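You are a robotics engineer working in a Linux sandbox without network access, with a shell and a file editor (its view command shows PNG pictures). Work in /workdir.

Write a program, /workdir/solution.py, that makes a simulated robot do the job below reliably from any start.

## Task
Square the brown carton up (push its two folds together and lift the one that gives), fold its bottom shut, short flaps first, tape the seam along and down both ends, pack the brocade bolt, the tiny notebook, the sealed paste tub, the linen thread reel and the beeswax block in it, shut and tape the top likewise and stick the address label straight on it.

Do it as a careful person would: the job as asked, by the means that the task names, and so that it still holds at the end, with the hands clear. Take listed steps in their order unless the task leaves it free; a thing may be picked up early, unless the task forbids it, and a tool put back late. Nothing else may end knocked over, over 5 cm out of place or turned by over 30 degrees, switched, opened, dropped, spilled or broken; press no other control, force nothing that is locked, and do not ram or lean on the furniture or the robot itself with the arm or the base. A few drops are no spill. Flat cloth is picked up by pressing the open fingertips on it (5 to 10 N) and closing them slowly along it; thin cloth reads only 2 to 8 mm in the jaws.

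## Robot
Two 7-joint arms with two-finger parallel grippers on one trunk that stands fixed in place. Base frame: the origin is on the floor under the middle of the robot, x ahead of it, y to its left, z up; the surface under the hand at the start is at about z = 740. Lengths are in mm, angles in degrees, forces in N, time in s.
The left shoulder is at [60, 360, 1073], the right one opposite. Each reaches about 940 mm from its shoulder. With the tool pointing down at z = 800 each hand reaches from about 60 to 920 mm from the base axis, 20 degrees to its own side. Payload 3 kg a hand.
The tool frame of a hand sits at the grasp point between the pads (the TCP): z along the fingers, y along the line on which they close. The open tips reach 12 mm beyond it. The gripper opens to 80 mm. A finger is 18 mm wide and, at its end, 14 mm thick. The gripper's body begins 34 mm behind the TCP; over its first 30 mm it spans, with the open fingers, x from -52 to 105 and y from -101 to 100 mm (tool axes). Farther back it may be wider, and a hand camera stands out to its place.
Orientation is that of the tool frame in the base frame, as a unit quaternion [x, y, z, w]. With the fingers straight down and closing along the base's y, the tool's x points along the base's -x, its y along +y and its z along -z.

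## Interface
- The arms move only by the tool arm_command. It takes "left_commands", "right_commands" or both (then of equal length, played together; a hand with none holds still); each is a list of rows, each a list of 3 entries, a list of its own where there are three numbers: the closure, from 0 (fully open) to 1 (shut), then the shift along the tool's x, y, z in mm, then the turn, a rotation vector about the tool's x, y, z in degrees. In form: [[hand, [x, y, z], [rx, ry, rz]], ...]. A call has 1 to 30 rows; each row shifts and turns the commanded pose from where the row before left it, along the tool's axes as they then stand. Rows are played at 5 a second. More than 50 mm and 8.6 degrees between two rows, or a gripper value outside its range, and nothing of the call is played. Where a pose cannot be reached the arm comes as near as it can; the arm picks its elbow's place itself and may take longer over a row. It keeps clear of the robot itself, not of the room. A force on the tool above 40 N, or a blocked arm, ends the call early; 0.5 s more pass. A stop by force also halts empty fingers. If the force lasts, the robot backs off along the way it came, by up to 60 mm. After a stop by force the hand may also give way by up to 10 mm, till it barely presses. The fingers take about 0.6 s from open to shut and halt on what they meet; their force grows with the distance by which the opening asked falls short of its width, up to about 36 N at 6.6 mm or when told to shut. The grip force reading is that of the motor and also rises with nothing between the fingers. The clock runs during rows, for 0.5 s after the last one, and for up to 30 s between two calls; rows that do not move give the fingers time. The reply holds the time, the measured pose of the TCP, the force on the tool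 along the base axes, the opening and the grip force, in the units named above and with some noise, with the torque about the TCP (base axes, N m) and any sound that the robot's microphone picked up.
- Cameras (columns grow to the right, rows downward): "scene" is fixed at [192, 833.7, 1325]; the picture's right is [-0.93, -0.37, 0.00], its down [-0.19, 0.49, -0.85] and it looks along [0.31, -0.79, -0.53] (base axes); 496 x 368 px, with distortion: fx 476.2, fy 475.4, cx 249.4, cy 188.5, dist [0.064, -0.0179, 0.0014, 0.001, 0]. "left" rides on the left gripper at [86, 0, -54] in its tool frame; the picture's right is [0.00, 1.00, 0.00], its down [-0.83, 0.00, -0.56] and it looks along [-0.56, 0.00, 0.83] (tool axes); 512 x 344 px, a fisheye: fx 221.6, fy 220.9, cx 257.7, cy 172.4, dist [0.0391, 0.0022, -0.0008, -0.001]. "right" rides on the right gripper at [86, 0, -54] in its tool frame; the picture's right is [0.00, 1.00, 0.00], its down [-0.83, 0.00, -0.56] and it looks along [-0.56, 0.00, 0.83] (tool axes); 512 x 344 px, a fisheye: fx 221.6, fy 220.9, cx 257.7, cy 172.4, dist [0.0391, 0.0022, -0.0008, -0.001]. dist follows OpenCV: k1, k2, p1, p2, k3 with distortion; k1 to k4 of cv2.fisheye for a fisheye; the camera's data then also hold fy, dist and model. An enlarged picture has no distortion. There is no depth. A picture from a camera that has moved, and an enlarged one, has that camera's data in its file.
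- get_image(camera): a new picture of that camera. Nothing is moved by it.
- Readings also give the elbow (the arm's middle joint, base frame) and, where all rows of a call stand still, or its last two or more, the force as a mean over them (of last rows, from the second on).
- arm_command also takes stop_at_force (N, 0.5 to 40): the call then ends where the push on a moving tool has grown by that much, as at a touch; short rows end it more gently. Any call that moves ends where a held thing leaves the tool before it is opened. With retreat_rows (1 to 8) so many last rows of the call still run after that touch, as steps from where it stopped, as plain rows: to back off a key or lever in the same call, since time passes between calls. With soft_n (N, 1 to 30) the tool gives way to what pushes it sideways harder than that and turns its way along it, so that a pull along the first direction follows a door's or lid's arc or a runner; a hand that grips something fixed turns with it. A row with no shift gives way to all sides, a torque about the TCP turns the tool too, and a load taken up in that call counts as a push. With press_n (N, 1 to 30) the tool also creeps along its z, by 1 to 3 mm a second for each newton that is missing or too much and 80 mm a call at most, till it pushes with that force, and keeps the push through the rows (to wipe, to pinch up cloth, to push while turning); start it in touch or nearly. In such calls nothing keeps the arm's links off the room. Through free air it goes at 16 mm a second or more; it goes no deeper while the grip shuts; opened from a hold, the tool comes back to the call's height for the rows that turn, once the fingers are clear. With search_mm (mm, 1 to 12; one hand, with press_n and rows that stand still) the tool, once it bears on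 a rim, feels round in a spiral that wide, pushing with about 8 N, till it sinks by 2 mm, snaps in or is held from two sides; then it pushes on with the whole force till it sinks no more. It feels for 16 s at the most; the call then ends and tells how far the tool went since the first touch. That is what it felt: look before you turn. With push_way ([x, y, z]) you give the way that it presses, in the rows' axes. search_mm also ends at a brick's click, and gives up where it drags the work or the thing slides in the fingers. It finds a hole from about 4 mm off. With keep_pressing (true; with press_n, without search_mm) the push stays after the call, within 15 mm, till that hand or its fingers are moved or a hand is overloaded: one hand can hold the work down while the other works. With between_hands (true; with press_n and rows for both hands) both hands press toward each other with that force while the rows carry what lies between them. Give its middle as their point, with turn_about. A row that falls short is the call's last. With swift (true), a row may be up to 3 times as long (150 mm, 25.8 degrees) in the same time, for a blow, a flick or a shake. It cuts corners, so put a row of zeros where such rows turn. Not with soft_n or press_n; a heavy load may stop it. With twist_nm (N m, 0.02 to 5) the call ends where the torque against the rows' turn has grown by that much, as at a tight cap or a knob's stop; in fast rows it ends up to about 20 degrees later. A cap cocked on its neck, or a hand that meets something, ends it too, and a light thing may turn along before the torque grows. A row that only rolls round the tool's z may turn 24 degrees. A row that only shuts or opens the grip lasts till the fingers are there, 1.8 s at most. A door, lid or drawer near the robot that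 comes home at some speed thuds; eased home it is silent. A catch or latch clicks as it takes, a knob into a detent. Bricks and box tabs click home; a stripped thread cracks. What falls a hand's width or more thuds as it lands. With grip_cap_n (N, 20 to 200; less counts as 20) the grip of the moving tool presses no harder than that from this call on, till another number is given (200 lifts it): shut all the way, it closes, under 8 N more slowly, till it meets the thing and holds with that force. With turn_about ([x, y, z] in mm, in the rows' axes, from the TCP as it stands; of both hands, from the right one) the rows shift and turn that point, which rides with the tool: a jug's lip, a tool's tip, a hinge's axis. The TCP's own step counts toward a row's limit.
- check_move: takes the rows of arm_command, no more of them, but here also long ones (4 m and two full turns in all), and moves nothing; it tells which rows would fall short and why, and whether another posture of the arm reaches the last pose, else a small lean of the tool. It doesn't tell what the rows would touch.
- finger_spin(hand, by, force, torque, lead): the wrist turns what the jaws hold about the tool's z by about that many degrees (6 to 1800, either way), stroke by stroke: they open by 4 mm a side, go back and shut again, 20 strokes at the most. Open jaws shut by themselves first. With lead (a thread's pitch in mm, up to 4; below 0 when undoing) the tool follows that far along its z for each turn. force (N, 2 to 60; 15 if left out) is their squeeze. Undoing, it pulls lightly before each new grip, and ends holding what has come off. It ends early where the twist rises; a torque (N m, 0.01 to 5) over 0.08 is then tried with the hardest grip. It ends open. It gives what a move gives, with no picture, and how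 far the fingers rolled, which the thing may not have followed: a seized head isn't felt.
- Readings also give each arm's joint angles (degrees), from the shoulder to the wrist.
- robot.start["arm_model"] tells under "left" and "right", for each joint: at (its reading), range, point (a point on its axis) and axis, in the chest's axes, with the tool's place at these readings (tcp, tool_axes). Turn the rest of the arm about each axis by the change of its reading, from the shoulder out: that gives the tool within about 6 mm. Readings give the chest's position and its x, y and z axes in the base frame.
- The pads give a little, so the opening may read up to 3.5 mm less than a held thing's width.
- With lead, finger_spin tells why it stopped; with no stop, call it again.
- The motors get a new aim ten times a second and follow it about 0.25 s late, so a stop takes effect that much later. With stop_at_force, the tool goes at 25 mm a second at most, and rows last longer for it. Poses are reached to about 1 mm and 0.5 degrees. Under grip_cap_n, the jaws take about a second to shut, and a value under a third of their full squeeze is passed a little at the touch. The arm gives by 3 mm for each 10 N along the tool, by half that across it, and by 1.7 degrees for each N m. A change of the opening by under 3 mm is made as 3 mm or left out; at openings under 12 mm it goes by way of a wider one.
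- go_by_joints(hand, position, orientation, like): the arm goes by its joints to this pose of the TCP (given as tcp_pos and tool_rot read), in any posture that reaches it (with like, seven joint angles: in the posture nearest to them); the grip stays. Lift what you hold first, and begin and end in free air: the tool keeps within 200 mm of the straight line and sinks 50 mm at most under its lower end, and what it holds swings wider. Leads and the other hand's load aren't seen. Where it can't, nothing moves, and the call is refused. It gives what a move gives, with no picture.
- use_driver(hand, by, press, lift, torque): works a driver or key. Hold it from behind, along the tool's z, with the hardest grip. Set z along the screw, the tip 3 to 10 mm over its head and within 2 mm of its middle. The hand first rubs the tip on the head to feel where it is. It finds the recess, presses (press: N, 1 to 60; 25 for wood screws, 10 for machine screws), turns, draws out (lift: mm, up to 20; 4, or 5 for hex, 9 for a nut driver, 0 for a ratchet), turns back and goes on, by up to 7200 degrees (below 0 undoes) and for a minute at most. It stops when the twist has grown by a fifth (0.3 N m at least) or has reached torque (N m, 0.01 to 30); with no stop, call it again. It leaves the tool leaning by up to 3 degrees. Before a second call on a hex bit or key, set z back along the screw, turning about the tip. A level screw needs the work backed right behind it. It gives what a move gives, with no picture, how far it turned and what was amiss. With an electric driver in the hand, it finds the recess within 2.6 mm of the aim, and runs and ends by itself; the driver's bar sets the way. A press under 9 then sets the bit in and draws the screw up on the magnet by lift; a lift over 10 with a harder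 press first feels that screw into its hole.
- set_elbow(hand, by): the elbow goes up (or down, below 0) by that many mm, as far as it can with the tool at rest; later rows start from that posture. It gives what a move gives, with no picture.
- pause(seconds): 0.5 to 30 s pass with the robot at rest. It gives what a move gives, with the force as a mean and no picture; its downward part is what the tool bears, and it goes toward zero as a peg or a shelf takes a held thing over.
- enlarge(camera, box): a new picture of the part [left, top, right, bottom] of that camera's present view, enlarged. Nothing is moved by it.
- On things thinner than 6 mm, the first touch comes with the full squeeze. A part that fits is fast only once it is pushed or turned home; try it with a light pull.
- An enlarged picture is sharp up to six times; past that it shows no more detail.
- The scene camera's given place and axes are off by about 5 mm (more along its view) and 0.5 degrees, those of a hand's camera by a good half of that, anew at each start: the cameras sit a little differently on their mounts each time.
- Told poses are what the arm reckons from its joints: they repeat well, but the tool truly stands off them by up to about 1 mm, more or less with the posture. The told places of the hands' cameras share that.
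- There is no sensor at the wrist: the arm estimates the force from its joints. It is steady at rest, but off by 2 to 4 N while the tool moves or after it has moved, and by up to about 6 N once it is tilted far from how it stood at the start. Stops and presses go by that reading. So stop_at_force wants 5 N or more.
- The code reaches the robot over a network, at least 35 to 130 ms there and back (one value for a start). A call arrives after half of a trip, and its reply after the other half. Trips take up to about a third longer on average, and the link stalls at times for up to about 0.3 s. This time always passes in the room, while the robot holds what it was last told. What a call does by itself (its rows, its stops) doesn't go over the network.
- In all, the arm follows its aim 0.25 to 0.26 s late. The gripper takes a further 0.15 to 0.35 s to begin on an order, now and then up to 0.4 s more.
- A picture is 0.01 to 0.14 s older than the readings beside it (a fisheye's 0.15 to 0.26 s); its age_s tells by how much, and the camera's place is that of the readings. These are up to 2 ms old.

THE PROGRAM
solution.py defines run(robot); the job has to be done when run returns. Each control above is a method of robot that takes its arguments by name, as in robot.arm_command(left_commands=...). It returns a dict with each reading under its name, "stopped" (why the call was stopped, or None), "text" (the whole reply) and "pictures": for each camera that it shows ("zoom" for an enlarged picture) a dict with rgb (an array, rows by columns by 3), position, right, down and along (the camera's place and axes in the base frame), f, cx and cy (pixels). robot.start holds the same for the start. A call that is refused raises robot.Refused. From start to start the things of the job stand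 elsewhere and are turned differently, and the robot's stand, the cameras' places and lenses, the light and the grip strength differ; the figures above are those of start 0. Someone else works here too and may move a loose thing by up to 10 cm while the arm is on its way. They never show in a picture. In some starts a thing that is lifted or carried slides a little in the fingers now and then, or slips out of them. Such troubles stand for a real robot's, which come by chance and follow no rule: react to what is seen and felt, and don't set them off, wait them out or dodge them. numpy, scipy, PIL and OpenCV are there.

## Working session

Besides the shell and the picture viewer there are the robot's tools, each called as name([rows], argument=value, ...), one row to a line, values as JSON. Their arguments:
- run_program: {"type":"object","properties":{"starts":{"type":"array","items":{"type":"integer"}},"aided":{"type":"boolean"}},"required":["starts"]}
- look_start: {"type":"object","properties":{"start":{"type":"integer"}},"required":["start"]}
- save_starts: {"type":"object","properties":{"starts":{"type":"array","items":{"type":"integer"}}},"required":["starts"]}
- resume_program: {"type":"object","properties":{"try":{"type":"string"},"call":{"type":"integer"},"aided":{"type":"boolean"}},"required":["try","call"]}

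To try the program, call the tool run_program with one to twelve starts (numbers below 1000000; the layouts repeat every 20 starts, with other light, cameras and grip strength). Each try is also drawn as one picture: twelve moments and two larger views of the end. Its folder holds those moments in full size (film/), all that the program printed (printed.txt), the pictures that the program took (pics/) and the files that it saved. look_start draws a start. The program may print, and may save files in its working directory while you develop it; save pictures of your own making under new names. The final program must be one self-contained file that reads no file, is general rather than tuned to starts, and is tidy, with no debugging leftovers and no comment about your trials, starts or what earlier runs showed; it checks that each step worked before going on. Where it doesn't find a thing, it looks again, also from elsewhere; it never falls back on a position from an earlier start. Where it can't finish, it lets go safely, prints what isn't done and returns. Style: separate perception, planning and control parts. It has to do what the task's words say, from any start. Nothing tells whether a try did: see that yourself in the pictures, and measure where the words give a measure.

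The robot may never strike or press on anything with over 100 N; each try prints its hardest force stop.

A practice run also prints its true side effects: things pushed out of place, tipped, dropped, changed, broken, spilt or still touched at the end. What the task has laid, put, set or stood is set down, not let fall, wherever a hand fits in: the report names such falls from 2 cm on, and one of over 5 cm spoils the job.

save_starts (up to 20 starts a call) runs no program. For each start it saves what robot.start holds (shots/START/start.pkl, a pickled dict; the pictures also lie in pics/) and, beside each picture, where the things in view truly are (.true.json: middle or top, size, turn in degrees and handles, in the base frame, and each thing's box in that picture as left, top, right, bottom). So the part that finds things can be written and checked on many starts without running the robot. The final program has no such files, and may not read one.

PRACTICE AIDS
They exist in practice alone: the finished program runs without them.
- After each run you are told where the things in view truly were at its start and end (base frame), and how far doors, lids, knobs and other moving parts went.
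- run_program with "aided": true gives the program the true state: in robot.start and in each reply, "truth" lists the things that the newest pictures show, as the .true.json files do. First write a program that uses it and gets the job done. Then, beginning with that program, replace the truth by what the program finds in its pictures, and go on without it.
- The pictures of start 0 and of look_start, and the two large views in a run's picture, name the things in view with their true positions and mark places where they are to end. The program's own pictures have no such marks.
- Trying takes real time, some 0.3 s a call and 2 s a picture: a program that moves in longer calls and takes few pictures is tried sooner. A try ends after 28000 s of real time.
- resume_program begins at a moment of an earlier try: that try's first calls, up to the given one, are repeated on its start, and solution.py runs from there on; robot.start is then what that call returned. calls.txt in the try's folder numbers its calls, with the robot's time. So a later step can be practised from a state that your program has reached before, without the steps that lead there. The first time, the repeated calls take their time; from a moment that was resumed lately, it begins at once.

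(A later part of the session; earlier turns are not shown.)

run_program(starts=[222,223,225,226,229,230,232,235], aided=true)

```text
start 222: the program ran to its end; ended at 737 s after 292 calls; force stops 0; side effects: brocade bolt was let fall 3 cm into its place; picture: runs/068_start222/film.png
truly, at the start (base frame, mm): brown carton middle [487.0, 177.0, 742.0], turned -93.0 degrees; brocade bolt middle [665.0, 402.0, 758.0], turned 104.0 degrees; brown carton inside top [443.0, 179.0, 818.0], turned -93.0 degrees; tiny notebook middle [600.0, 485.0, 755.0], turned 98.0 degrees; sealed paste tub middle [703.0, 507.0, 765.0], turned 102.0 degrees; linen thread reel middle [804.0, 535.0, 765.0], turned 102.0 degrees; beeswax block middle [800.0, 437.0, 756.0], turned 110.0 degrees; address label middle [558.0, -369.0, 821.0], turned -95.0 degrees; brown carton back top flap middle [569.0, 23.0, 751.0], turned to 0.0 degrees (shut 90.0, open 0.0); brown carton back wall middle [480.0, 27.0, 751.0], turned to 178.0 degrees (shut 90.0, open 0.0); red tape gun middle [582.0, -217.0, 775.0], turned -5.0 degrees; brown carton front top flap middle [576.0, 172.0, 742.0], turned to 0.0 degrees (shut 90.0, open 0.0); carton leaflet middle [881.0, 38.0, 873.0], turned -88.0 degrees; brown carton left wall middle [489.0, 212.0, 748.0], turned to 2.0 degrees (shut 90.0, open 0.0); brown carton back bottom flap middle [391.0, 31.0, 751.0], turned to 0.0 degrees (shut 90.0, open 0.0); brown carton left bottom flap middle [404.0, 216.0, 748.0], turned to 0.0 degrees (shut 90.0, open 0.0)
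truly, at the end (base frame, mm): brown carton middle [507.0, 18.0, 792.0], turned -179.0 degrees; address label middle [499.0, 56.0, 845.0], turned -87.0 degrees; brown carton front top flap middle [506.0, 56.0, 843.0], turned to 90.4 degrees (shut 90.0, open 0.0); brown carton back top flap middle [498.0, 133.0, 843.0], turned to 90.4 degrees (shut 90.0, open 0.0); brown carton left top flap middle [576.0, 94.0, 838.0], turned to 92.2 degrees (shut 90.0, open 0.0); brown carton right top flap middle [428.0, 94.0, 837.0], turned to 93.9 degrees (shut 90.0, open 0.0); brown carton back wall middle [497.0, 171.0, 792.0], turned to 92.5 degrees (shut 90.0, open 0.0); brown carton right wall middle [390.0, 92.0, 792.0], turned to 87.5 degrees (shut 90.0, open 0.0); brown carton left wall middle [614.0, 97.0, 792.0], turned to 87.5 degrees (shut 90.0, open 0.0); brown carton back bottom flap middle [498.0, 133.0, 742.0], turned to 90.0 degrees (shut 90.0, open 0.0)
truly, parts that move: brown carton back top flap turns from 90 (shut) to 0 (open) degrees: 0 at the start, -151 to 90.4 on the way, 90.4 at the end; brown carton back wall turns from 90 (shut) to 0 (open) degrees: 178 at the start, 49.2 to 178 on the way, 92.5 at the end; brown carton front top flap turns from 90 (shut) to 0 (open) degrees: 0 at the start, -150.3 to 90.4 on the way, 90.4 at the end; brown carton left wall turns from 90 (shut) to 0 (open) degrees: 2 at the start, 2 to 95.6 on the way, 87.5 at the end; brown carton back bottom flap turns from 90 (shut) to 0 (open) degrees: 0 at the start, 0 to 90.4 on the way, 90 at the end; brown carton left bottom flap turns from 90 (shut) to 0 (open) degrees: 0 at the start, 0 to 156.9 on the way, 89.7 at the end; brown carton front bottom flap turns from 90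 (shut) to 0 (open) degrees: 0 at the start, -0.2 to 90.4 on the way, 90 at the end; brown carton right wall turns from 90 (shut) to 0 (open) degrees: 2 at the start, 2 to 130.8 on the way, 87.5 at the end
  #68 carton off [ 0 -1  0  0  1 14 -1 11] 0.81
  #74 carton off [-1  0  0  1  0 14  0 11] 0.84
  #116 carton off [ 0  0  1  0 -2 14  0 11] 0.93
  #127 carton off [ 0  0  0  0 -1  0  1 12] 0.86
  #177 linen thread reel off None
  #274 label slip [ 1.7 -3.2 -1.9]
all steps done
clock 735 real 896

start 223: the program ran to its end; ended at 869 s after 359 calls; force stops 1, the hardest at 40 N; side effects: brocade bolt was let fall 3 cm into its place; picture: runs/068_start223/film.png
truly, at the start (base frame, mm): brown carton middle [514.0, 154.0, 742.0], turned -93.0 degrees; brocade bolt middle [597.0, 565.0, 758.0], turned -66.0 degrees; brown carton inside top [470.0, 156.0, 818.0], turned -93.0 degrees; tiny notebook middle [674.0, 493.0, 755.0], turned -72.0 degrees; sealed paste tub middle [576.0, 454.0, 765.0], turned -68.0 degrees; linen thread reel middle [481.0, 410.0, 765.0], turned -68.0 degrees; beeswax block middle [469.0, 508.0, 756.0], turned -60.0 degrees; address label middle [494.0, -366.0, 821.0], turned -89.0 degrees; goods board middle [553.0, 499.0, 743.0], turned -68.0 degrees; brown carton back bottom flap middle [419.0, 8.0, 751.0], turned to 0.0 degrees (shut 90.0, open 0.0); brown carton right bottom flap middle [421.0, -27.0, 744.0], turned to -0.0 degrees (shut 90.0, open 0.0); brown carton back wall middle [507.0, 4.0, 751.0], turned to 178.0 degrees (shut 90.0, open 0.0); brown carton front bottom flap middle [426.0, 158.0, 742.0], turned to 0.0 degrees (shut 90.0, open 0.0); brown carton left bottom flap middle [431.0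, 193.0, 748.0], turned to 0.0 degrees (shut 90.0, open 0.0); brown carton left wall middle [516.0, 189.0, 748.0], turned to 2.0 degrees (shut 90.0, open 0.0); brown carton back top flap middle [596.0, 0.0, 751.0], turned to 0.0 degrees (shut 90.0, open 0.0)
truly, at the end (base frame, mm): brown carton middle [449.0, 57.0, 792.0], turned -176.0 degrees; address label middle [439.0, 95.0, 845.0], turned -85.0 degrees; brown carton back top flap middle [434.0, 172.0, 843.0], turned to 90.4 degrees (shut 90.0, open 0.0); brown carton front top flap middle [446.0, 96.0, 843.0], turned to 90.4 degrees (shut 90.0, open 0.0); brown carton right top flap middle [366.0, 130.0, 838.0], turned to 92.1 degrees (shut 90.0, open 0.0); brown carton left top flap middle [514.0, 138.0, 835.0], turned to 96.6 degrees (shut 90.0, open 0.0); brown carton back wall middle [431.0, 210.0, 792.0], turned to 92.5 degrees (shut 90.0, open 0.0); brown carton left wall middle [552.0, 142.0, 792.0], turned to 87.5 degrees (shut 90.0, open 0.0); brown carton right wall middle [329.0, 126.0, 792.0], turned to 87.5 degrees (shut 90.0, open 0.0); brown carton back bottom flap middle [434.0, 172.0, 742.0], turned to 90.0 degrees (shut 90.0, open 0.0)
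truly, parts that move: brown carton back bottom flap turns from 90 (shut) to 0 (open) degrees: 0 at the start, 0 to 90.5 on the way, 90 at the end; brown carton right bottom flap turns from 90 (shut) to 0 (open) degrees: -0 at the start, -0 to 161 on the way, 89.9 at the end; brown carton back wall turns from 90 (shut) to 0 (open) degrees: 178 at the start, 49.3 to 178 on the way, 92.5 at the end; brown carton front bottom flap turns from 90 (shut) to 0 (open) degrees: 0 at the start, -0.4 to 90.5 on the way, 90 at the end; brown carton left bottom flap turns from 90 (shut) to 0 (open) degrees: 0 at the start, 0 to 150.2 on the way, 89.9 at the end; brown carton left wall turns from 90 (shut) to 0 (open) degrees: 2 at the start, 2 to 96.3 on the way, 87.5 at the end; brown carton back top flap turns from 90 (shut) to 0 (open) degrees: 0 at the start, -151.3 to 90.4 on the way, 90.4 at the end; brown carton front top flap turns from 90 (shut) to 0 (open) degrees: 0 at the start, -151.9 to 90.5 on the way, 90.4 at the end
  #83 carton off [-1  0  0  1  0  9  0 13] 0.79
  #127 carton off [-1 -1  0  0  0  9  0 13] 0.90
  #139 carton off [ 0 -1  0  0  0  0  1 13] 0.91
  #189 linen thread reel off None
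Trouble while trying to tape its top: stopped in row 3 (left hand): the force on the tool passed its limit at 40 N (the readings are from after the stop); the commanded pose is now the measured one
   (call 254)
  #341 label slip [ 0.4 -0.9 -2. ]
all steps done
clock 868 real 1092

start 225: the program ran to its end; ended at 267 s after 99 calls; force stops 1, the hardest at 40 N; side effects: none; picture: runs/068_start225/film.png
truly, at the start (base frame, mm): brown carton middle [608.0, 148.0, 742.0], turned -60.0 degrees; brocade bolt middle [766.0, 500.0, 758.0], turned -74.0 degrees; brown carton inside top [569.0, 126.0, 818.0], turned -60.0 degrees; tiny notebook middle [833.0, 419.0, 755.0], turned -80.0 degrees; sealed paste tub middle [731.0, 394.0, 765.0], turned -76.0 degrees; linen thread reel middle [630.0, 364.0, 765.0], turned -76.0 degrees; beeswax block middle [632.0, 462.0, 756.0], turned -68.0 degrees; address label middle [648.0, -397.0, 821.0], turned -78.0 degrees; brown carton back bottom flap middle [606.0, -26.0, 751.0], turned to 0.0 degrees (shut 90.0, open 0.0); brown carton right bottom flap middle [627.0, -55.0, 744.0], turned to -0.0 degrees (shut 90.0, open 0.0); brown carton front bottom flap middle [531.0, 104.0, 742.0], turned to 0.0 degrees (shut 90.0, open 0.0); brown carton left bottom flap middle [517.0, 136.0, 748.0], turned to 0.0 degrees (shut 90.0, open 0.0); brown carton back wall middle [683.0, 18.0, 751.0], turned to 178.0 degrees (shut 90.0, open 0.0); red tape gun middle [625.0, -245.0, 775.0], turned 12.0 degrees; goods board middle [714.0, 441.0, 743.0], turned -76.0 degrees; brown carton left wall middle [590.0, 178.0, 748.0], turned to 2.0 degrees (shut 90.0, open 0.0)
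truly, at the end (base frame, mm): brown carton middle [493.0, 231.0, 743.0], turned -57.0 degrees; brocade bolt middle [767.0, 505.0, 758.0], turned -76.0 degrees; brown carton inside top [454.0, 205.0, 819.0], turned -57.0 degrees; tiny notebook middle [831.0, 421.0, 755.0], turned -82.0 degrees; sealed paste tub middle [728.0, 399.0, 765.0], turned -78.0 degrees; linen thread reel middle [627.0, 373.0, 765.0], turned -78.0 degrees; beeswax block middle [632.0, 471.0, 756.0], turned -70.0 degrees; address label middle [648.0, -397.0, 821.0], turned -78.0 degrees; brown carton left wall middle [433.0, 318.0, 820.0], turned to 85.6 degrees (shut 90.0, open 0.0); brown carton left bottom flap middle [362.0, 271.0, 818.0], turned to 0.0 degrees (shut 90.0, open 0.0); brown carton left top flap middle [503.0, 366.0, 822.0], turned to -1.2 degrees (shut 90.0, open 0.0); brown carton back wall middle [496.0, 219.0, 896.0], turned to 94.4 degrees (shut 90.0, open 0.0); brown carton back bottom flap middle [422.0, 170.0, 894.0], turned to 0.0 degrees (shut 90.0, open 0.0); brown carton back top flap middle [570.0, 268.0, 898.0], turned to 0.0 degrees (shut 90.0, open 0.0); brown carton right wall middle [556.0, 131.0, 820.0], turned to 85.6 degrees (shut 90.0, open 0.0); brown carton right bottom flap middle [485.0, 85.0, 817.0], turned to -0.1 degrees (shut 90.0, open 0.0)
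truly, parts that move: brown carton back bottom flap turns from 90 (shut) to 0 (open) degrees: 0 at the start, 0 to 0 on the way, 0 at the end; brown carton right bottom flap turns from 90 (shut) to 0 (open) degrees: -0 at the start, -0.1 to -0 on the way, -0.1 at the end; brown carton front bottom flap turns from 90 (shut) to 0 (open) degrees: 0 at the start, 0 to 1.4 on the way, 1.4 at the end; brown carton left bottom flap turns from 90 (shut) to 0 (open) degrees: 0 at the start, 0 to 0 on the way, 0 at the end; brown carton back wall turns from 90 (shut) to 0 (open) degrees: 178 at the start, 46.6 to 178 on the way, 94.4 at the end; brown carton left wall turns from 90 (shut) to 0 (open) degrees: 2 at the start, 2 to 101.5 on the way, 85.6 at the end; brown carton left top flap turns from 90 (shut) to 0 (open) degrees: 0 at the start, -2.7 to 0 on the way, -1.2 at the end; brown carton back top flap turns from 90 (shut) to 0 (open) degrees: 0 at the start, 0 to 0 on the way, 0 at the end
Trouble while trying to square the carton up: stopped in row 4 (right hand): the force on the tool passed its limit at 40 N (the readings are from after the stop); the commanded pose is now the measured one
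   (call 38)
  #44 carton off [ 29 -40   0  23   0   0   0   0] 0.34
  #59 carton off [ 1  3  0 -1  0  0  0  0] 0.72
Trouble while trying to square the carton up: the carton fell flat again
   (call 59)
Trouble while trying to stand it bottom up: the left and right hand fell short
   (call 76)
Trouble while trying to stand it bottom up: the left and right hand fell short
   (call 86)
Trouble while trying to stand it bottom up: the left and right hand fell short
   (call 96)
FAILED step 2 stand it bottom up
clock 267 real 301

start 226: the program ran to its end; ended at 860 s after 344 calls; force stops 2, the hardest at 46 N; side effects: brocade bolt was let fall 2 cm into its place; picture: runs/068_start226/film.png
truly, at the start (base frame, mm): brown carton middle [559.0, 60.0, 742.0], turned -101.0 degrees; brocade bolt middle [574.0, 503.0, 758.0], turned -19.0 degrees; brown carton inside top [515.0, 68.0, 818.0], turned -101.0 degrees; tiny notebook middle [679.0, 510.0, 755.0], turned -25.0 degrees; sealed paste tub middle [641.0, 412.0, 765.0], turned -21.0 degrees; linen thread reel middle [608.0, 313.0, 765.0], turned -21.0 degrees; beeswax block middle [528.0, 370.0, 756.0], turned -13.0 degrees; address label middle [536.0, -442.0, 821.0], turned -88.0 degrees; brown carton back wall middle [531.0, -87.0, 751.0], turned to 178.0 degrees (shut 90.0, open 0.0); brown carton back bottom flap middle [444.0, -71.0, 751.0], turned to 0.0 degrees (shut 90.0, open 0.0); brown carton right bottom flap middle [442.0, -106.0, 744.0], turned to -0.0 degrees (shut 90.0, open 0.0); brown carton back top flap middle [619.0, -104.0, 751.0], turned to 0.0 degrees (shut 90.0, open 0.0); brown carton front bottom flap middle [471.0, 76.0, 742.0], turned to 0.0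 degrees (shut 90.0, open 0.0); brown carton left wall middle [565.0, 94.0, 748.0], turned to 2.0 degrees (shut 90.0, open 0.0); red tape gun middle [540.0, -289.0, 775.0], turned 2.0 degrees; brown carton left bottom flap middle [482.0, 110.0, 748.0], turned to 0.0 degrees (shut 90.0, open 0.0)
truly, at the end (base frame, mm): brown carton middle [488.0, -21.0, 792.0], turned -180.0 degrees; address label middle [481.0, 18.0, 845.0], turned -89.0 degrees; brown carton front top flap middle [488.0, 17.0, 843.0], turned to 90.4 degrees (shut 90.0, open 0.0); brown carton back top flap middle [481.0, 94.0, 843.0], turned to 90.4 degrees (shut 90.0, open 0.0); brown carton right top flap middle [411.0, 57.0, 836.0], turned to 94.7 degrees (shut 90.0, open 0.0); brown carton left top flap middle [558.0, 54.0, 837.0], turned to 93.2 degrees (shut 90.0, open 0.0); brown carton back wall middle [481.0, 132.0, 792.0], turned to 92.5 degrees (shut 90.0, open 0.0); brown carton right wall middle [373.0, 55.0, 792.0], turned to 87.5 degrees (shut 90.0, open 0.0); brown carton left wall middle [596.0, 56.0, 792.0], turned to 87.5 degrees (shut 90.0, open 0.0); brown carton back bottom flap middle [481.0, 94.0, 742.0], turned to 90.0 degrees (shut 90.0, open 0.0)
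truly, parts that move: brown carton back wall turns from 90 (shut) to 0 (open) degrees: 178 at the start, 47.9 to 178 on the way, 92.5 at the end; brown carton back bottom flap turns from 90 (shut) to 0 (open) degrees: 0 at the start, 0 to 90.6 on the way, 90 at the end; brown carton right bottom flap turns from 90 (shut) to 0 (open) degrees: -0 at the start, -0.3 to 170.6 on the way, 90 at the end; brown carton back top flap turns from 90 (shut) to 0 (open) degrees: 0 at the start, -150.9 to 90.4 on the way, 90.4 at the end; brown carton front bottom flap turns from 90 (shut) to 0 (open) degrees: 0 at the start, 0 to 90.4 on the way, 90 at the end; brown carton left wall turns from 90 (shut) to 0 (open) degrees: 2 at the start, 2 to 132.1 on the way, 87.5 at the end; brown carton left bottom flap turns from 90 (shut) to 0 (open) degrees: 0 at the start, 0 to 146.7 on the way, 89.7 at the end; brown carton right wall turns from 90 (shut) to 0 (open) degrees: 2 at the start, 2 to 132.1 on the way, 87.5 at the end
Trouble while trying to square the carton up: stopped in row 3 (right hand): the force on the tool passed its limit at 40 N (the readings are from after the stop); the commanded pose is now the measured one
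   (call 22)
Trouble while trying to square the carton up: stopped in row 24 (right hand): the force on the tool passed its limit at 46 N (the readings are from after the stop); the commanded pose is now the measured one
   (call 47)
  #98 carton off [ 0  0  0  0  0  2  0 13] 0.92
  #178 brocade bolt off None
  #178 follow brocade bolt None
  #326 label slip [ 0.7 -2.8 -2. ]
all steps done
clock 859 real 1028

start 229: the program ran to its end; ended at 171 s after 62 calls; force stops 3, the hardest at 40 N; side effects: kit board was pushed out of place; picture: runs/068_start229/film.png
truly, at the start (base frame, mm): brown carton middle [670.0, 23.0, 742.0], turned -83.0 degrees; brocade bolt middle [714.0, 277.0, 758.0], turned 146.0 degrees; brown carton inside top [626.0, 17.0, 818.0], turned -83.0 degrees; tiny notebook middle [610.0, 296.0, 755.0], turned 140.0 degrees; sealed paste tub middle [672.0, 381.0, 765.0], turned 144.0 degrees; linen thread reel middle [729.0, 469.0, 765.0], turned 144.0 degrees; beeswax block middle [792.0, 394.0, 756.0], turned 152.0 degrees; address label middle [748.0, -477.0, 821.0], turned -93.0 degrees; brown carton back bottom flap middle [601.0, -137.0, 751.0], turned to 0.0 degrees (shut 90.0, open 0.0); brown carton right bottom flap middle [609.0, -171.0, 744.0], turned to -0.0 degrees (shut 90.0, open 0.0); brown carton back wall middle [689.0, -126.0, 751.0], turned to 178.0 degrees (shut 90.0, open 0.0); brown carton right wall middle [693.0, -161.0, 744.0], turned to 2.0 degrees (shut 90.0, open 0.0); brown carton front bottom flap middle [582.0, 12.0, 742.0], turned to 0.0 degrees (shut 90.0, open 0.0); brown carton left bottom flap middle [582.0, 47.0, 748.0], turned to 0.0 degrees (shut 90.0, open 0.0);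 brown carton back top flap middle [777.0, -115.0, 751.0], turned to 0.0 degrees (shut 90.0, open 0.0); brown carton right top flap middle [778.0, -150.0, 744.0], turned to -0.0 degrees (shut 90.0, open 0.0)
truly, at the end (base frame, mm): brown carton middle [641.0, 167.0, 742.0], turned -100.0 degrees; brocade bolt middle [732.0, 414.0, 758.0], turned 157.0 degrees; brown carton inside top [597.0, 175.0, 818.0], turned -100.0 degrees; tiny notebook middle [617.0, 380.0, 755.0], turned 156.0 degrees; sealed paste tub middle [654.0, 478.0, 765.0], turned 159.0 degrees; linen thread reel middle [687.0, 578.0, 765.0], turned 159.0 degrees; beeswax block middle [767.0, 521.0, 756.0], turned 167.0 degrees; address label middle [748.0, -477.0, 821.0], turned -93.0 degrees; brown carton back wall middle [619.0, 45.0, 830.0], turned to 145.8 degrees (shut 90.0, open 0.0); brown carton back top flap middle [706.0, 29.0, 830.0], turned to 0.1 degrees (shut 90.0, open 0.0); brown carton back bottom flap middle [531.0, 61.0, 830.0], turned to 0.2 degrees (shut 90.0, open 0.0); brown carton left wall middle [650.0, 215.0, 787.0], turned to 34.2 degrees (shut 90.0, open 0.0); brown carton right wall middle [610.0, -4.0, 784.0], turned to 34.2 degrees (shut 90.0, open 0.0); brown carton left top flap middle [734.0, 199.0, 787.0], turned to -0.0 degrees (shut 90.0, open 0.0); brown carton right top flap middle [693.0, -19.0, 784.0], turned to -0.4 degrees (shut 90.0, open 0.0); brown carton left bottom flap middle [567.0, 230.0, 787.0], turned to 0.0 degrees (shut 90.0, open 0.0)
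truly, parts that move: brown carton back bottom flap turns from 90 (shut) to 0 (open) degrees: 0 at the start, 0 to 0.2 on the way, 0.2 at the end; brown carton right bottom flap turns from 90 (shut) to 0 (open) degrees: -0 at the start, -0.3 to -0 on the way, -0.3 at the end; brown carton back wall turns from 90 (shut) to 0 (open) degrees: 178 at the start, 84.8 to 178 on the way, 145.8 at the end; brown carton right wall turns from 90 (shut) to 0 (open) degrees: 2 at the start, 2 to 95.2 on the way, 34.2 at the end; brown carton front bottom flap turns from 90 (shut) to 0 (open) degrees: 0 at the start, 0 to 0.2 on the way, 0.1 at the end; brown carton left bottom flap turns from 90 (shut) to 0 (open) degrees: 0 at the start, 0 to 0 on the way, 0 at the end; brown carton back top flap turns from 90 (shut) to 0 (open) degrees: 0 at the start, 0 to 0.1 on the way, 0.1 at the end; brown carton right top flap turns from 90 (shut) to 0 (open) degrees: -0 at the start, -0.4 to -0 on the way, -0.4 at the end
Trouble while trying to square the carton up: stopped in row 1 (right hand): the force on the tool passed its limit at 40 N (the readings are from after the stop); the commanded pose is now the measured one
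   (call 37)
Trouble while trying to square the carton up: stopped in row 27 (right hand): the force on the tool passed its limit at 40 N (the readings are from after the stop); the commanded pose is now the measured one
   (call 48)
Trouble while trying to square the carton up: stopped in row 25 (right hand): the force on the tool passed its limit at 40 N (the readings are from after the stop); the commanded pose is now the measured one
   (call 59)
FAILED step 1 square the carton up
clock 170 real 232

start 230: the program ran to its end; ended at 761 s after 312 calls; force stops 1, the hardest at 40 N; side effects: brocade bolt was let fall 3 cm into its place; picture: runs/068_start230/film.png
truly, at the start (base frame, mm): brown carton middle [434.0, 43.0, 742.0], turned -70.0 degrees; brocade bolt middle [419.0, 359.0, 758.0], turned 80.0 degrees; brown carton inside top [392.0, 28.0, 818.0], turned -70.0 degrees; tiny notebook middle [394.0, 461.0, 755.0], turned 74.0 degrees; sealed paste tub middle [497.0, 439.0, 765.0], turned 78.0 degrees; linen thread reel middle [601.0, 422.0, 765.0], turned 78.0 degrees; beeswax block middle [557.0, 334.0, 756.0], turned 86.0 degrees; address label middle [499.0, -523.0, 821.0], turned -75.0 degrees; brown carton back top flap middle [568.0, -69.0, 751.0], turned to 0.0 degrees (shut 90.0, open 0.0); brown carton back wall middle [484.0, -99.0, 751.0], turned to 178.0 degrees (shut 90.0, open 0.0); brown carton right top flap middle [576.0, -103.0, 744.0], turned to -0.0 degrees (shut 90.0, open 0.0); brown carton right wall middle [496.0, -132.0, 744.0], turned to 2.0 degrees (shut 90.0, open 0.0); brown carton back bottom flap middle [401.0, -128.0, 751.0], turned to 0.0 degrees (shut 90.0, open 0.0); brown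 carton front top flap middle [518.0, 72.0, 742.0], turned to 0.0 degrees (shut 90.0, open 0.0); brown carton right bottom flap middle [416.0, -160.0, 744.0], turned to -0.0 degrees (shut 90.0, open 0.0); brown carton left top flap middle [502.0, 104.0, 748.0], turned to 0.0 degrees (shut 90.0, open 0.0)
truly, at the end (base frame, mm): brown carton middle [451.0, -9.0, 792.0], turned -176.0 degrees; address label middle [442.0, 30.0, 845.0], turned -85.0 degrees; red tape gun middle [470.0, -373.0, 775.0], turned 14.0 degrees; label feeder middle [531.0, -515.0, 783.0], turned -75.0 degrees; taping board middle [491.0, -445.0, 743.0], turned -75.0 degrees; brown carton back top flap middle [436.0, 106.0, 843.0], turned to 90.4 degrees (shut 90.0, open 0.0); brown carton left top flap middle [516.0, 71.0, 836.0], turned to 94.2 degrees (shut 90.0, open 0.0); brown carton front top flap middle [448.0, 29.0, 843.0], turned to 90.4 degrees (shut 90.0, open 0.0); brown carton back wall middle [434.0, 144.0, 792.0], turned to 92.5 degrees (shut 90.0, open 0.0); brown carton left wall middle [554.0, 76.0, 792.0], turned to 87.5 degrees (shut 90.0, open 0.0); brown carton right top flap middle [368.0, 64.0, 837.0], turned to 93.6 degrees (shut 90.0, open 0.0)
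truly, parts that move: brown carton back top flap turns from 90 (shut) to 0 (open) degrees: 0 at the start, -151.8 to 90.5 on the way, 90.4 at the end; brown carton back wall turns from 90 (shut) to 0 (open) degrees: 178 at the start, 48.8 to 178 on the way, 92.5 at the end; brown carton right top flap turns from 90 (shut) to 0 (open) degrees: -0 at the start, -0 to 156.7 on the way, 93.6 at the end; brown carton right wall turns from 90 (shut) to 0 (open) degrees: 2 at the start, 2 to 131.2 on the way, 87.5 at the end; brown carton back bottom flap turns from 90 (shut) to 0 (open) degrees: 0 at the start, 0 to 90.5 on the way, 90 at the end; brown carton front top flap turns from 90 (shut) to 0 (open) degrees: 0 at the start, -150.3 to 90.4 on the way, 90.4 at the end; brown carton right bottom flap turns from 90 (shut) to 0 (open) degrees: -0 at the start, -0 to 163.7 on the way, 90 at the end; brown carton left top flap turns from 90 (shut) to 0 (open) degrees: 0 at the start, 0 to 158.8 on the way, 94.2 at the end
  #76 carton off [ 0  0  0  0  1  7  1 15] 0.89
  #82 carton off [-2  1  0  1  0  7  0 13] 0.85
  #125 carton off [ 0  0  0 -1  0  7  0 13] 0.90
  #136 carton off [-1 -1  0  0 -1  0  0 13] 0.88
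  #189 linen thread reel off None
  #287 label slip [ 2.3 -0.7 -2.1]
Trouble while trying to stick the label on: stopped in row 4 (left hand): the force on the tool passed its limit at 40 N (the readings are from after the stop); the commanded pose is now the measured one
   (call 295)
  #303 address label off None
Trouble while trying to stick the label on: the label is not to be seen
   (call 303)
  #308 address label off None
Trouble while trying to stick the label on: the label is not to be seen
   (call 308)
FAILED step 16 stick the label on
clock 761 real 925

start 232: the program ran to its end; ended at 657 s after 266 calls; force stops 1, the hardest at 45 N; side effects: linen thread reel was let fall 4 cm into its place; picture: runs/068_start232/film.png
truly, at the start (base frame, mm): brown carton middle [484.0, 31.0, 742.0], turned -99.0 degrees; brocade bolt middle [643.0, 298.0, 758.0], turned -169.0 degrees; brown carton inside top [440.0, 38.0, 818.0], turned -99.0 degrees; tiny notebook middle [556.0, 239.0, 755.0], turned -175.0 degrees; sealed paste tub middle [540.0, 343.0, 765.0], turned -171.0 degrees; linen thread reel middle [520.0, 446.0, 765.0], turned -171.0 degrees; beeswax block middle [617.0, 435.0, 756.0], turned -163.0 degrees; address label middle [465.0, -479.0, 821.0], turned -96.0 degrees; brown carton back top flap middle [548.0, -131.0, 751.0], turned to 0.0 degrees (shut 90.0, open 0.0); brown carton back wall middle [460.0, -117.0, 751.0], turned to 178.0 degrees (shut 90.0, open 0.0); goods board middle [589.0, 355.0, 743.0], turned -171.0 degrees; red tape gun middle [490.0, -327.0, 775.0], turned -6.0 degrees; brown carton back bottom flap middle [373.0, -103.0, 751.0], turned to 0.0 degrees (shut 90.0, open 0.0); carton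 leaflet middle [808.0, -121.0, 873.0], turned -95.0 degrees; brown carton front top flap middle [572.0, 17.0, 742.0], turned to 0.0 degrees (shut 90.0, open 0.0); brown carton right bottom flap middle [371.0, -138.0, 744.0], turned to -0.0 degrees (shut 90.0, open 0.0)
truly, at the end (base frame, mm): brown carton middle [446.0, -31.0, 792.0], turned -178.0 degrees; brocade bolt middle [443.0, 29.0, 759.0], turned -88.0 degrees; brown carton inside top [443.0, 46.0, 748.0], turned -178.0 degrees; tiny notebook middle [442.0, 19.0, 780.0], turned -178.0 degrees; sealed paste tub middle [439.0, 90.0, 763.0], turned -170.0 degrees; linen thread reel middle [576.0, 467.0, 764.0], turned -90.0 degrees; beeswax block middle [627.0, 452.0, 756.0], turned -165.0 degrees; address label middle [465.0, -479.0, 821.0], turned -96.0 degrees; goods board middle [597.0, 373.0, 743.0], turned -173.0 degrees; brown carton back top flap middle [432.0, 160.0, 844.0], turned to -89.0 degrees (shut 90.0, open 0.0); brown carton left top flap middle [552.0, 50.0, 877.0], turned to -0.0 degrees (shut 90.0, open 0.0); brown carton back wall middle [434.0, 122.0, 792.0], turned to 92.5 degrees (shut 90.0, open 0.0); brown carton right top flap middle [328.0, 41.0, 877.0], turned to 0.1 degrees (shut 90.0, open 0.0); brown carton left wall middle [552.0, 50.0, 792.0], turned to 87.5 degrees (shut 90.0, open 0.0); brown carton front top flap middle [448.0, -69.0, 844.0], turned to -88.8 degrees (shut 90.0, open 0.0); brown carton back bottom flap middle [435.0, 84.0, 742.0], turned to 90.4 degrees (shut 90.0, open 0.0)
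truly, parts that move: brown carton back top flap turns from 90 (shut) to 0 (open) degrees: 0 at the start, -151.4 to 1.9 on the way, -89 at the end; brown carton back wall turns from 90 (shut) to 0 (open) degrees: 178 at the start, 48.4 to 178 on the way, 92.5 at the end; brown carton back bottom flap turns from 90 (shut) to 0 (open) degrees: 0 at the start, 0 to 90.6 on the way, 90.4 at the end; brown carton front top flap turns from 90 (shut) to 0 (open) degrees: 0 at the start, -151.2 to 2.2 on the way, -88.8 at the end; brown carton right bottom flap turns from 90 (shut) to 0 (open) degrees: -0 at the start, -0.2 to 167.1 on the way, 90.1 at the end; brown carton front bottom flap turns from 90 (shut) to 0 (open) degrees: 0 at the start, 0 to 90.5 on the way, 90.3 at the end; brown carton left wall turns from 90 (shut) to 0 (open) degrees: 2 at the start, 2 to 101.9 on the way, 87.5 at the end; brown carton left bottom flap turns from 90 (shut) to 0 (open) degrees: 0 at the start, 0 to 147.4 on the way, 90.1 at the end
Trouble while trying to square the carton up: stopped in row 20 (right hand): the force on the tool passed its limit at 45 N (the readings are from after the stop); the commanded pose is now the measured one
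   (call 36)
  #87 carton off [ 0  0  0  0  1  3  1 13] 0.94
Trouble while trying to tape its bottom: stopped in row 8 (right hand): the held thing left the tool; the commanded pose is now the measured one
   (call 104)
  #110 carton off [ 0  0  0  0  0  3  1 12] 0.93
  #195 brocade bolt off None
  #237 linen thread reel off None
Trouble while trying to pack the linen thread reel: stopped in row 4 (left hand): the held thing left the tool; the commanded pose is now the measured one
   (call 240)
  #245 linen thread reel off None
  #247 linen thread reel off None
  #249 linen thread reel off None
  #251 linen thread reel off None
Trouble while trying to pack the linen thread reel: the linen thread reel is not to be seen
   (call 251)
  #256 linen thread reel off None
  #258 linen thread reel off None
  #260 linen thread reel off None
  #262 linen thread reel off None
Trouble while trying to pack the linen thread reel: the linen thread reel is not to be seen
   (call 262)
FAILED step 12 pack the linen thread reel
clock 657 real 729

start 235: the program ran to its end; ended at 755 s after 314 calls; force stops 0; side effects: none; picture: runs/068_start235/film.png
truly, at the start (base frame, mm): brown carton middle [541.0, 63.0, 742.0], turned -100.0 degrees; brocade bolt middle [517.0, 339.0, 758.0], turned 98.0 degrees; brown carton inside top [497.0, 71.0, 818.0], turned -100.0 degrees; tiny notebook middle [463.0, 429.0, 755.0], turned 92.0 degrees; sealed paste tub middle [568.0, 440.0, 765.0], turned 96.0 degrees; linen thread reel middle [672.0, 455.0, 765.0], turned 96.0 degrees; beeswax block middle [656.0, 358.0, 756.0], turned 104.0 degrees; address label middle [580.0, -456.0, 821.0], turned -99.0 degrees; brown carton back wall middle [514.0, -85.0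, 751.0], turned to 178.0 degrees (shut 90.0, open 0.0); brown carton back bottom flap middle [427.0, -69.0, 751.0], turned to 0.0 degrees (shut 90.0, open 0.0); goods board middle [578.0, 390.0, 743.0], turned 96.0 degrees; brown carton back top flap middle [602.0, -101.0, 751.0], turned to 0.0 degrees (shut 90.0, open 0.0); brown carton front bottom flap middle [454.0, 79.0, 742.0], turned to 0.0 degrees (shut 90.0, open 0.0); brown carton left wall middle [547.0, 97.0, 748.0], turned to 2.0 degrees (shut 90.0, open 0.0); brown carton left bottom flap middle [464.0, 112.0, 748.0], turned to 0.0 degrees (shut 90.0, open 0.0); brown carton front top flap middle [628.0, 47.0, 742.0], turned to 0.0 degrees (shut 90.0, open 0.0)
truly, at the end (base frame, mm): brown carton middle [501.0, -27.0, 792.0], turned 180.0 degrees; address label middle [495.0, 11.0, 845.0], turned -90.0 degrees; brown carton back top flap middle [495.0, 88.0, 843.0], turned to 90.3 degrees (shut 90.0, open 0.0); brown carton front top flap middle [501.0, 11.0, 843.0], turned to 90.4 degrees (shut 90.0, open 0.0); brown carton right top flap middle [424.0, 51.0, 839.0], turned to 91.0 degrees (shut 90.0, open 0.0); brown carton left top flap middle [572.0, 48.0, 835.0], turned to 95.7 degrees (shut 90.0, open 0.0); brown carton back wall middle [495.0, 126.0, 792.0], turned to 92.5 degrees (shut 90.0, open 0.0); brown carton right wall middle [386.0, 50.0, 792.0], turned to 87.5 degrees (shut 90.0, open 0.0); brown carton left wall middle [610.0, 49.0, 792.0], turned to 87.5 degrees (shut 90.0, open 0.0); brown carton back bottom flap middle [495.0, 88.0, 742.0], turned to 90.0 degrees (shut 90.0, open 0.0); goods board middle [578.0, 390.0, 743.0], turned 96.0 degrees
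truly, parts that move: brown carton back wall turns from 90 (shut) to 0 (open) degrees: 178 at the start, 50 to 178 on the way, 92.5 at the end; brown carton back bottom flap turns from 90 (shut) to 0 (open) degrees: 0 at the start, 0 to 90.5 on the way, 90 at the end; brown carton back top flap turns from 90 (shut) to 0 (open) degrees: 0 at the start, -151.2 to 90.4 on the way, 90.3 at the end; brown carton front bottom flap turns from 90 (shut) to 0 (open) degrees: 0 at the start, 0 to 90.4 on the way, 90 at the end; brown carton left wall turns from 90 (shut) to 0 (open) degrees: 2 at the start, 2 to 93.9 on the way, 87.5 at the end; brown carton left bottom flap turns from 90 (shut) to 0 (open) degrees: 0 at the start, 0 to 148.1 on the way, 89.9 at the end; brown carton front top flap turns from 90 (shut) to 0 (open) degrees: 0 at the start, -151 to 90.5 on the way, 90.4 at the end; brown carton right wall turns from 90 (shut) to 0 (open) degrees: 2 at the start, 2 to 130.1 on the way, 87.5 at the end
  #77 carton off [  0   1   0   0 -15   8   2  13] 0.74
  #127 carton off [-1  0  1  0  0  8  0 12] 0.88
  #138 carton off [ 0  0  0  0  0  0  1 12] 0.90
Trouble while trying to pack the sealed paste tub: stopped in row 13 (left hand): the held thing left the tool; the commanded pose is now the measured one
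   (call 181)
  #198 linen thread reel off None
  #296 label slip [ 0.7  0.4 -2.3]
all steps done
clock 753 real 904
```

```bash
cd /workdir; ls; ls runs | tail -20; wc src/*
```

```text
__pycache__
build.py
dev
mk.sh
pics
runs
shots
solution.py
src
start0
tools
063_start9
064_start15
065_start200
065_start201
065_start203
065_start204
065_start207
065_start208
065_start211
065_start212
066_start204
067_start204
068_start222
068_start223
068_start225
068_start226
068_start229
068_start230
068_start232
068_start235
   140    470   3729 src/a_geometry.py
   352   2207  18152 src/b_fitting.py
   284   1855  13141 src/c_things.py
   137    771   6528 src/d_carton.py
   310   2139  14368 src/e_poses.py
   158   1107   8133 src/f_site.py
   195   1087   9717 src/g_arms.py
   589   3192  31917 src/h_job.py
  2165  12828 105685 total
```

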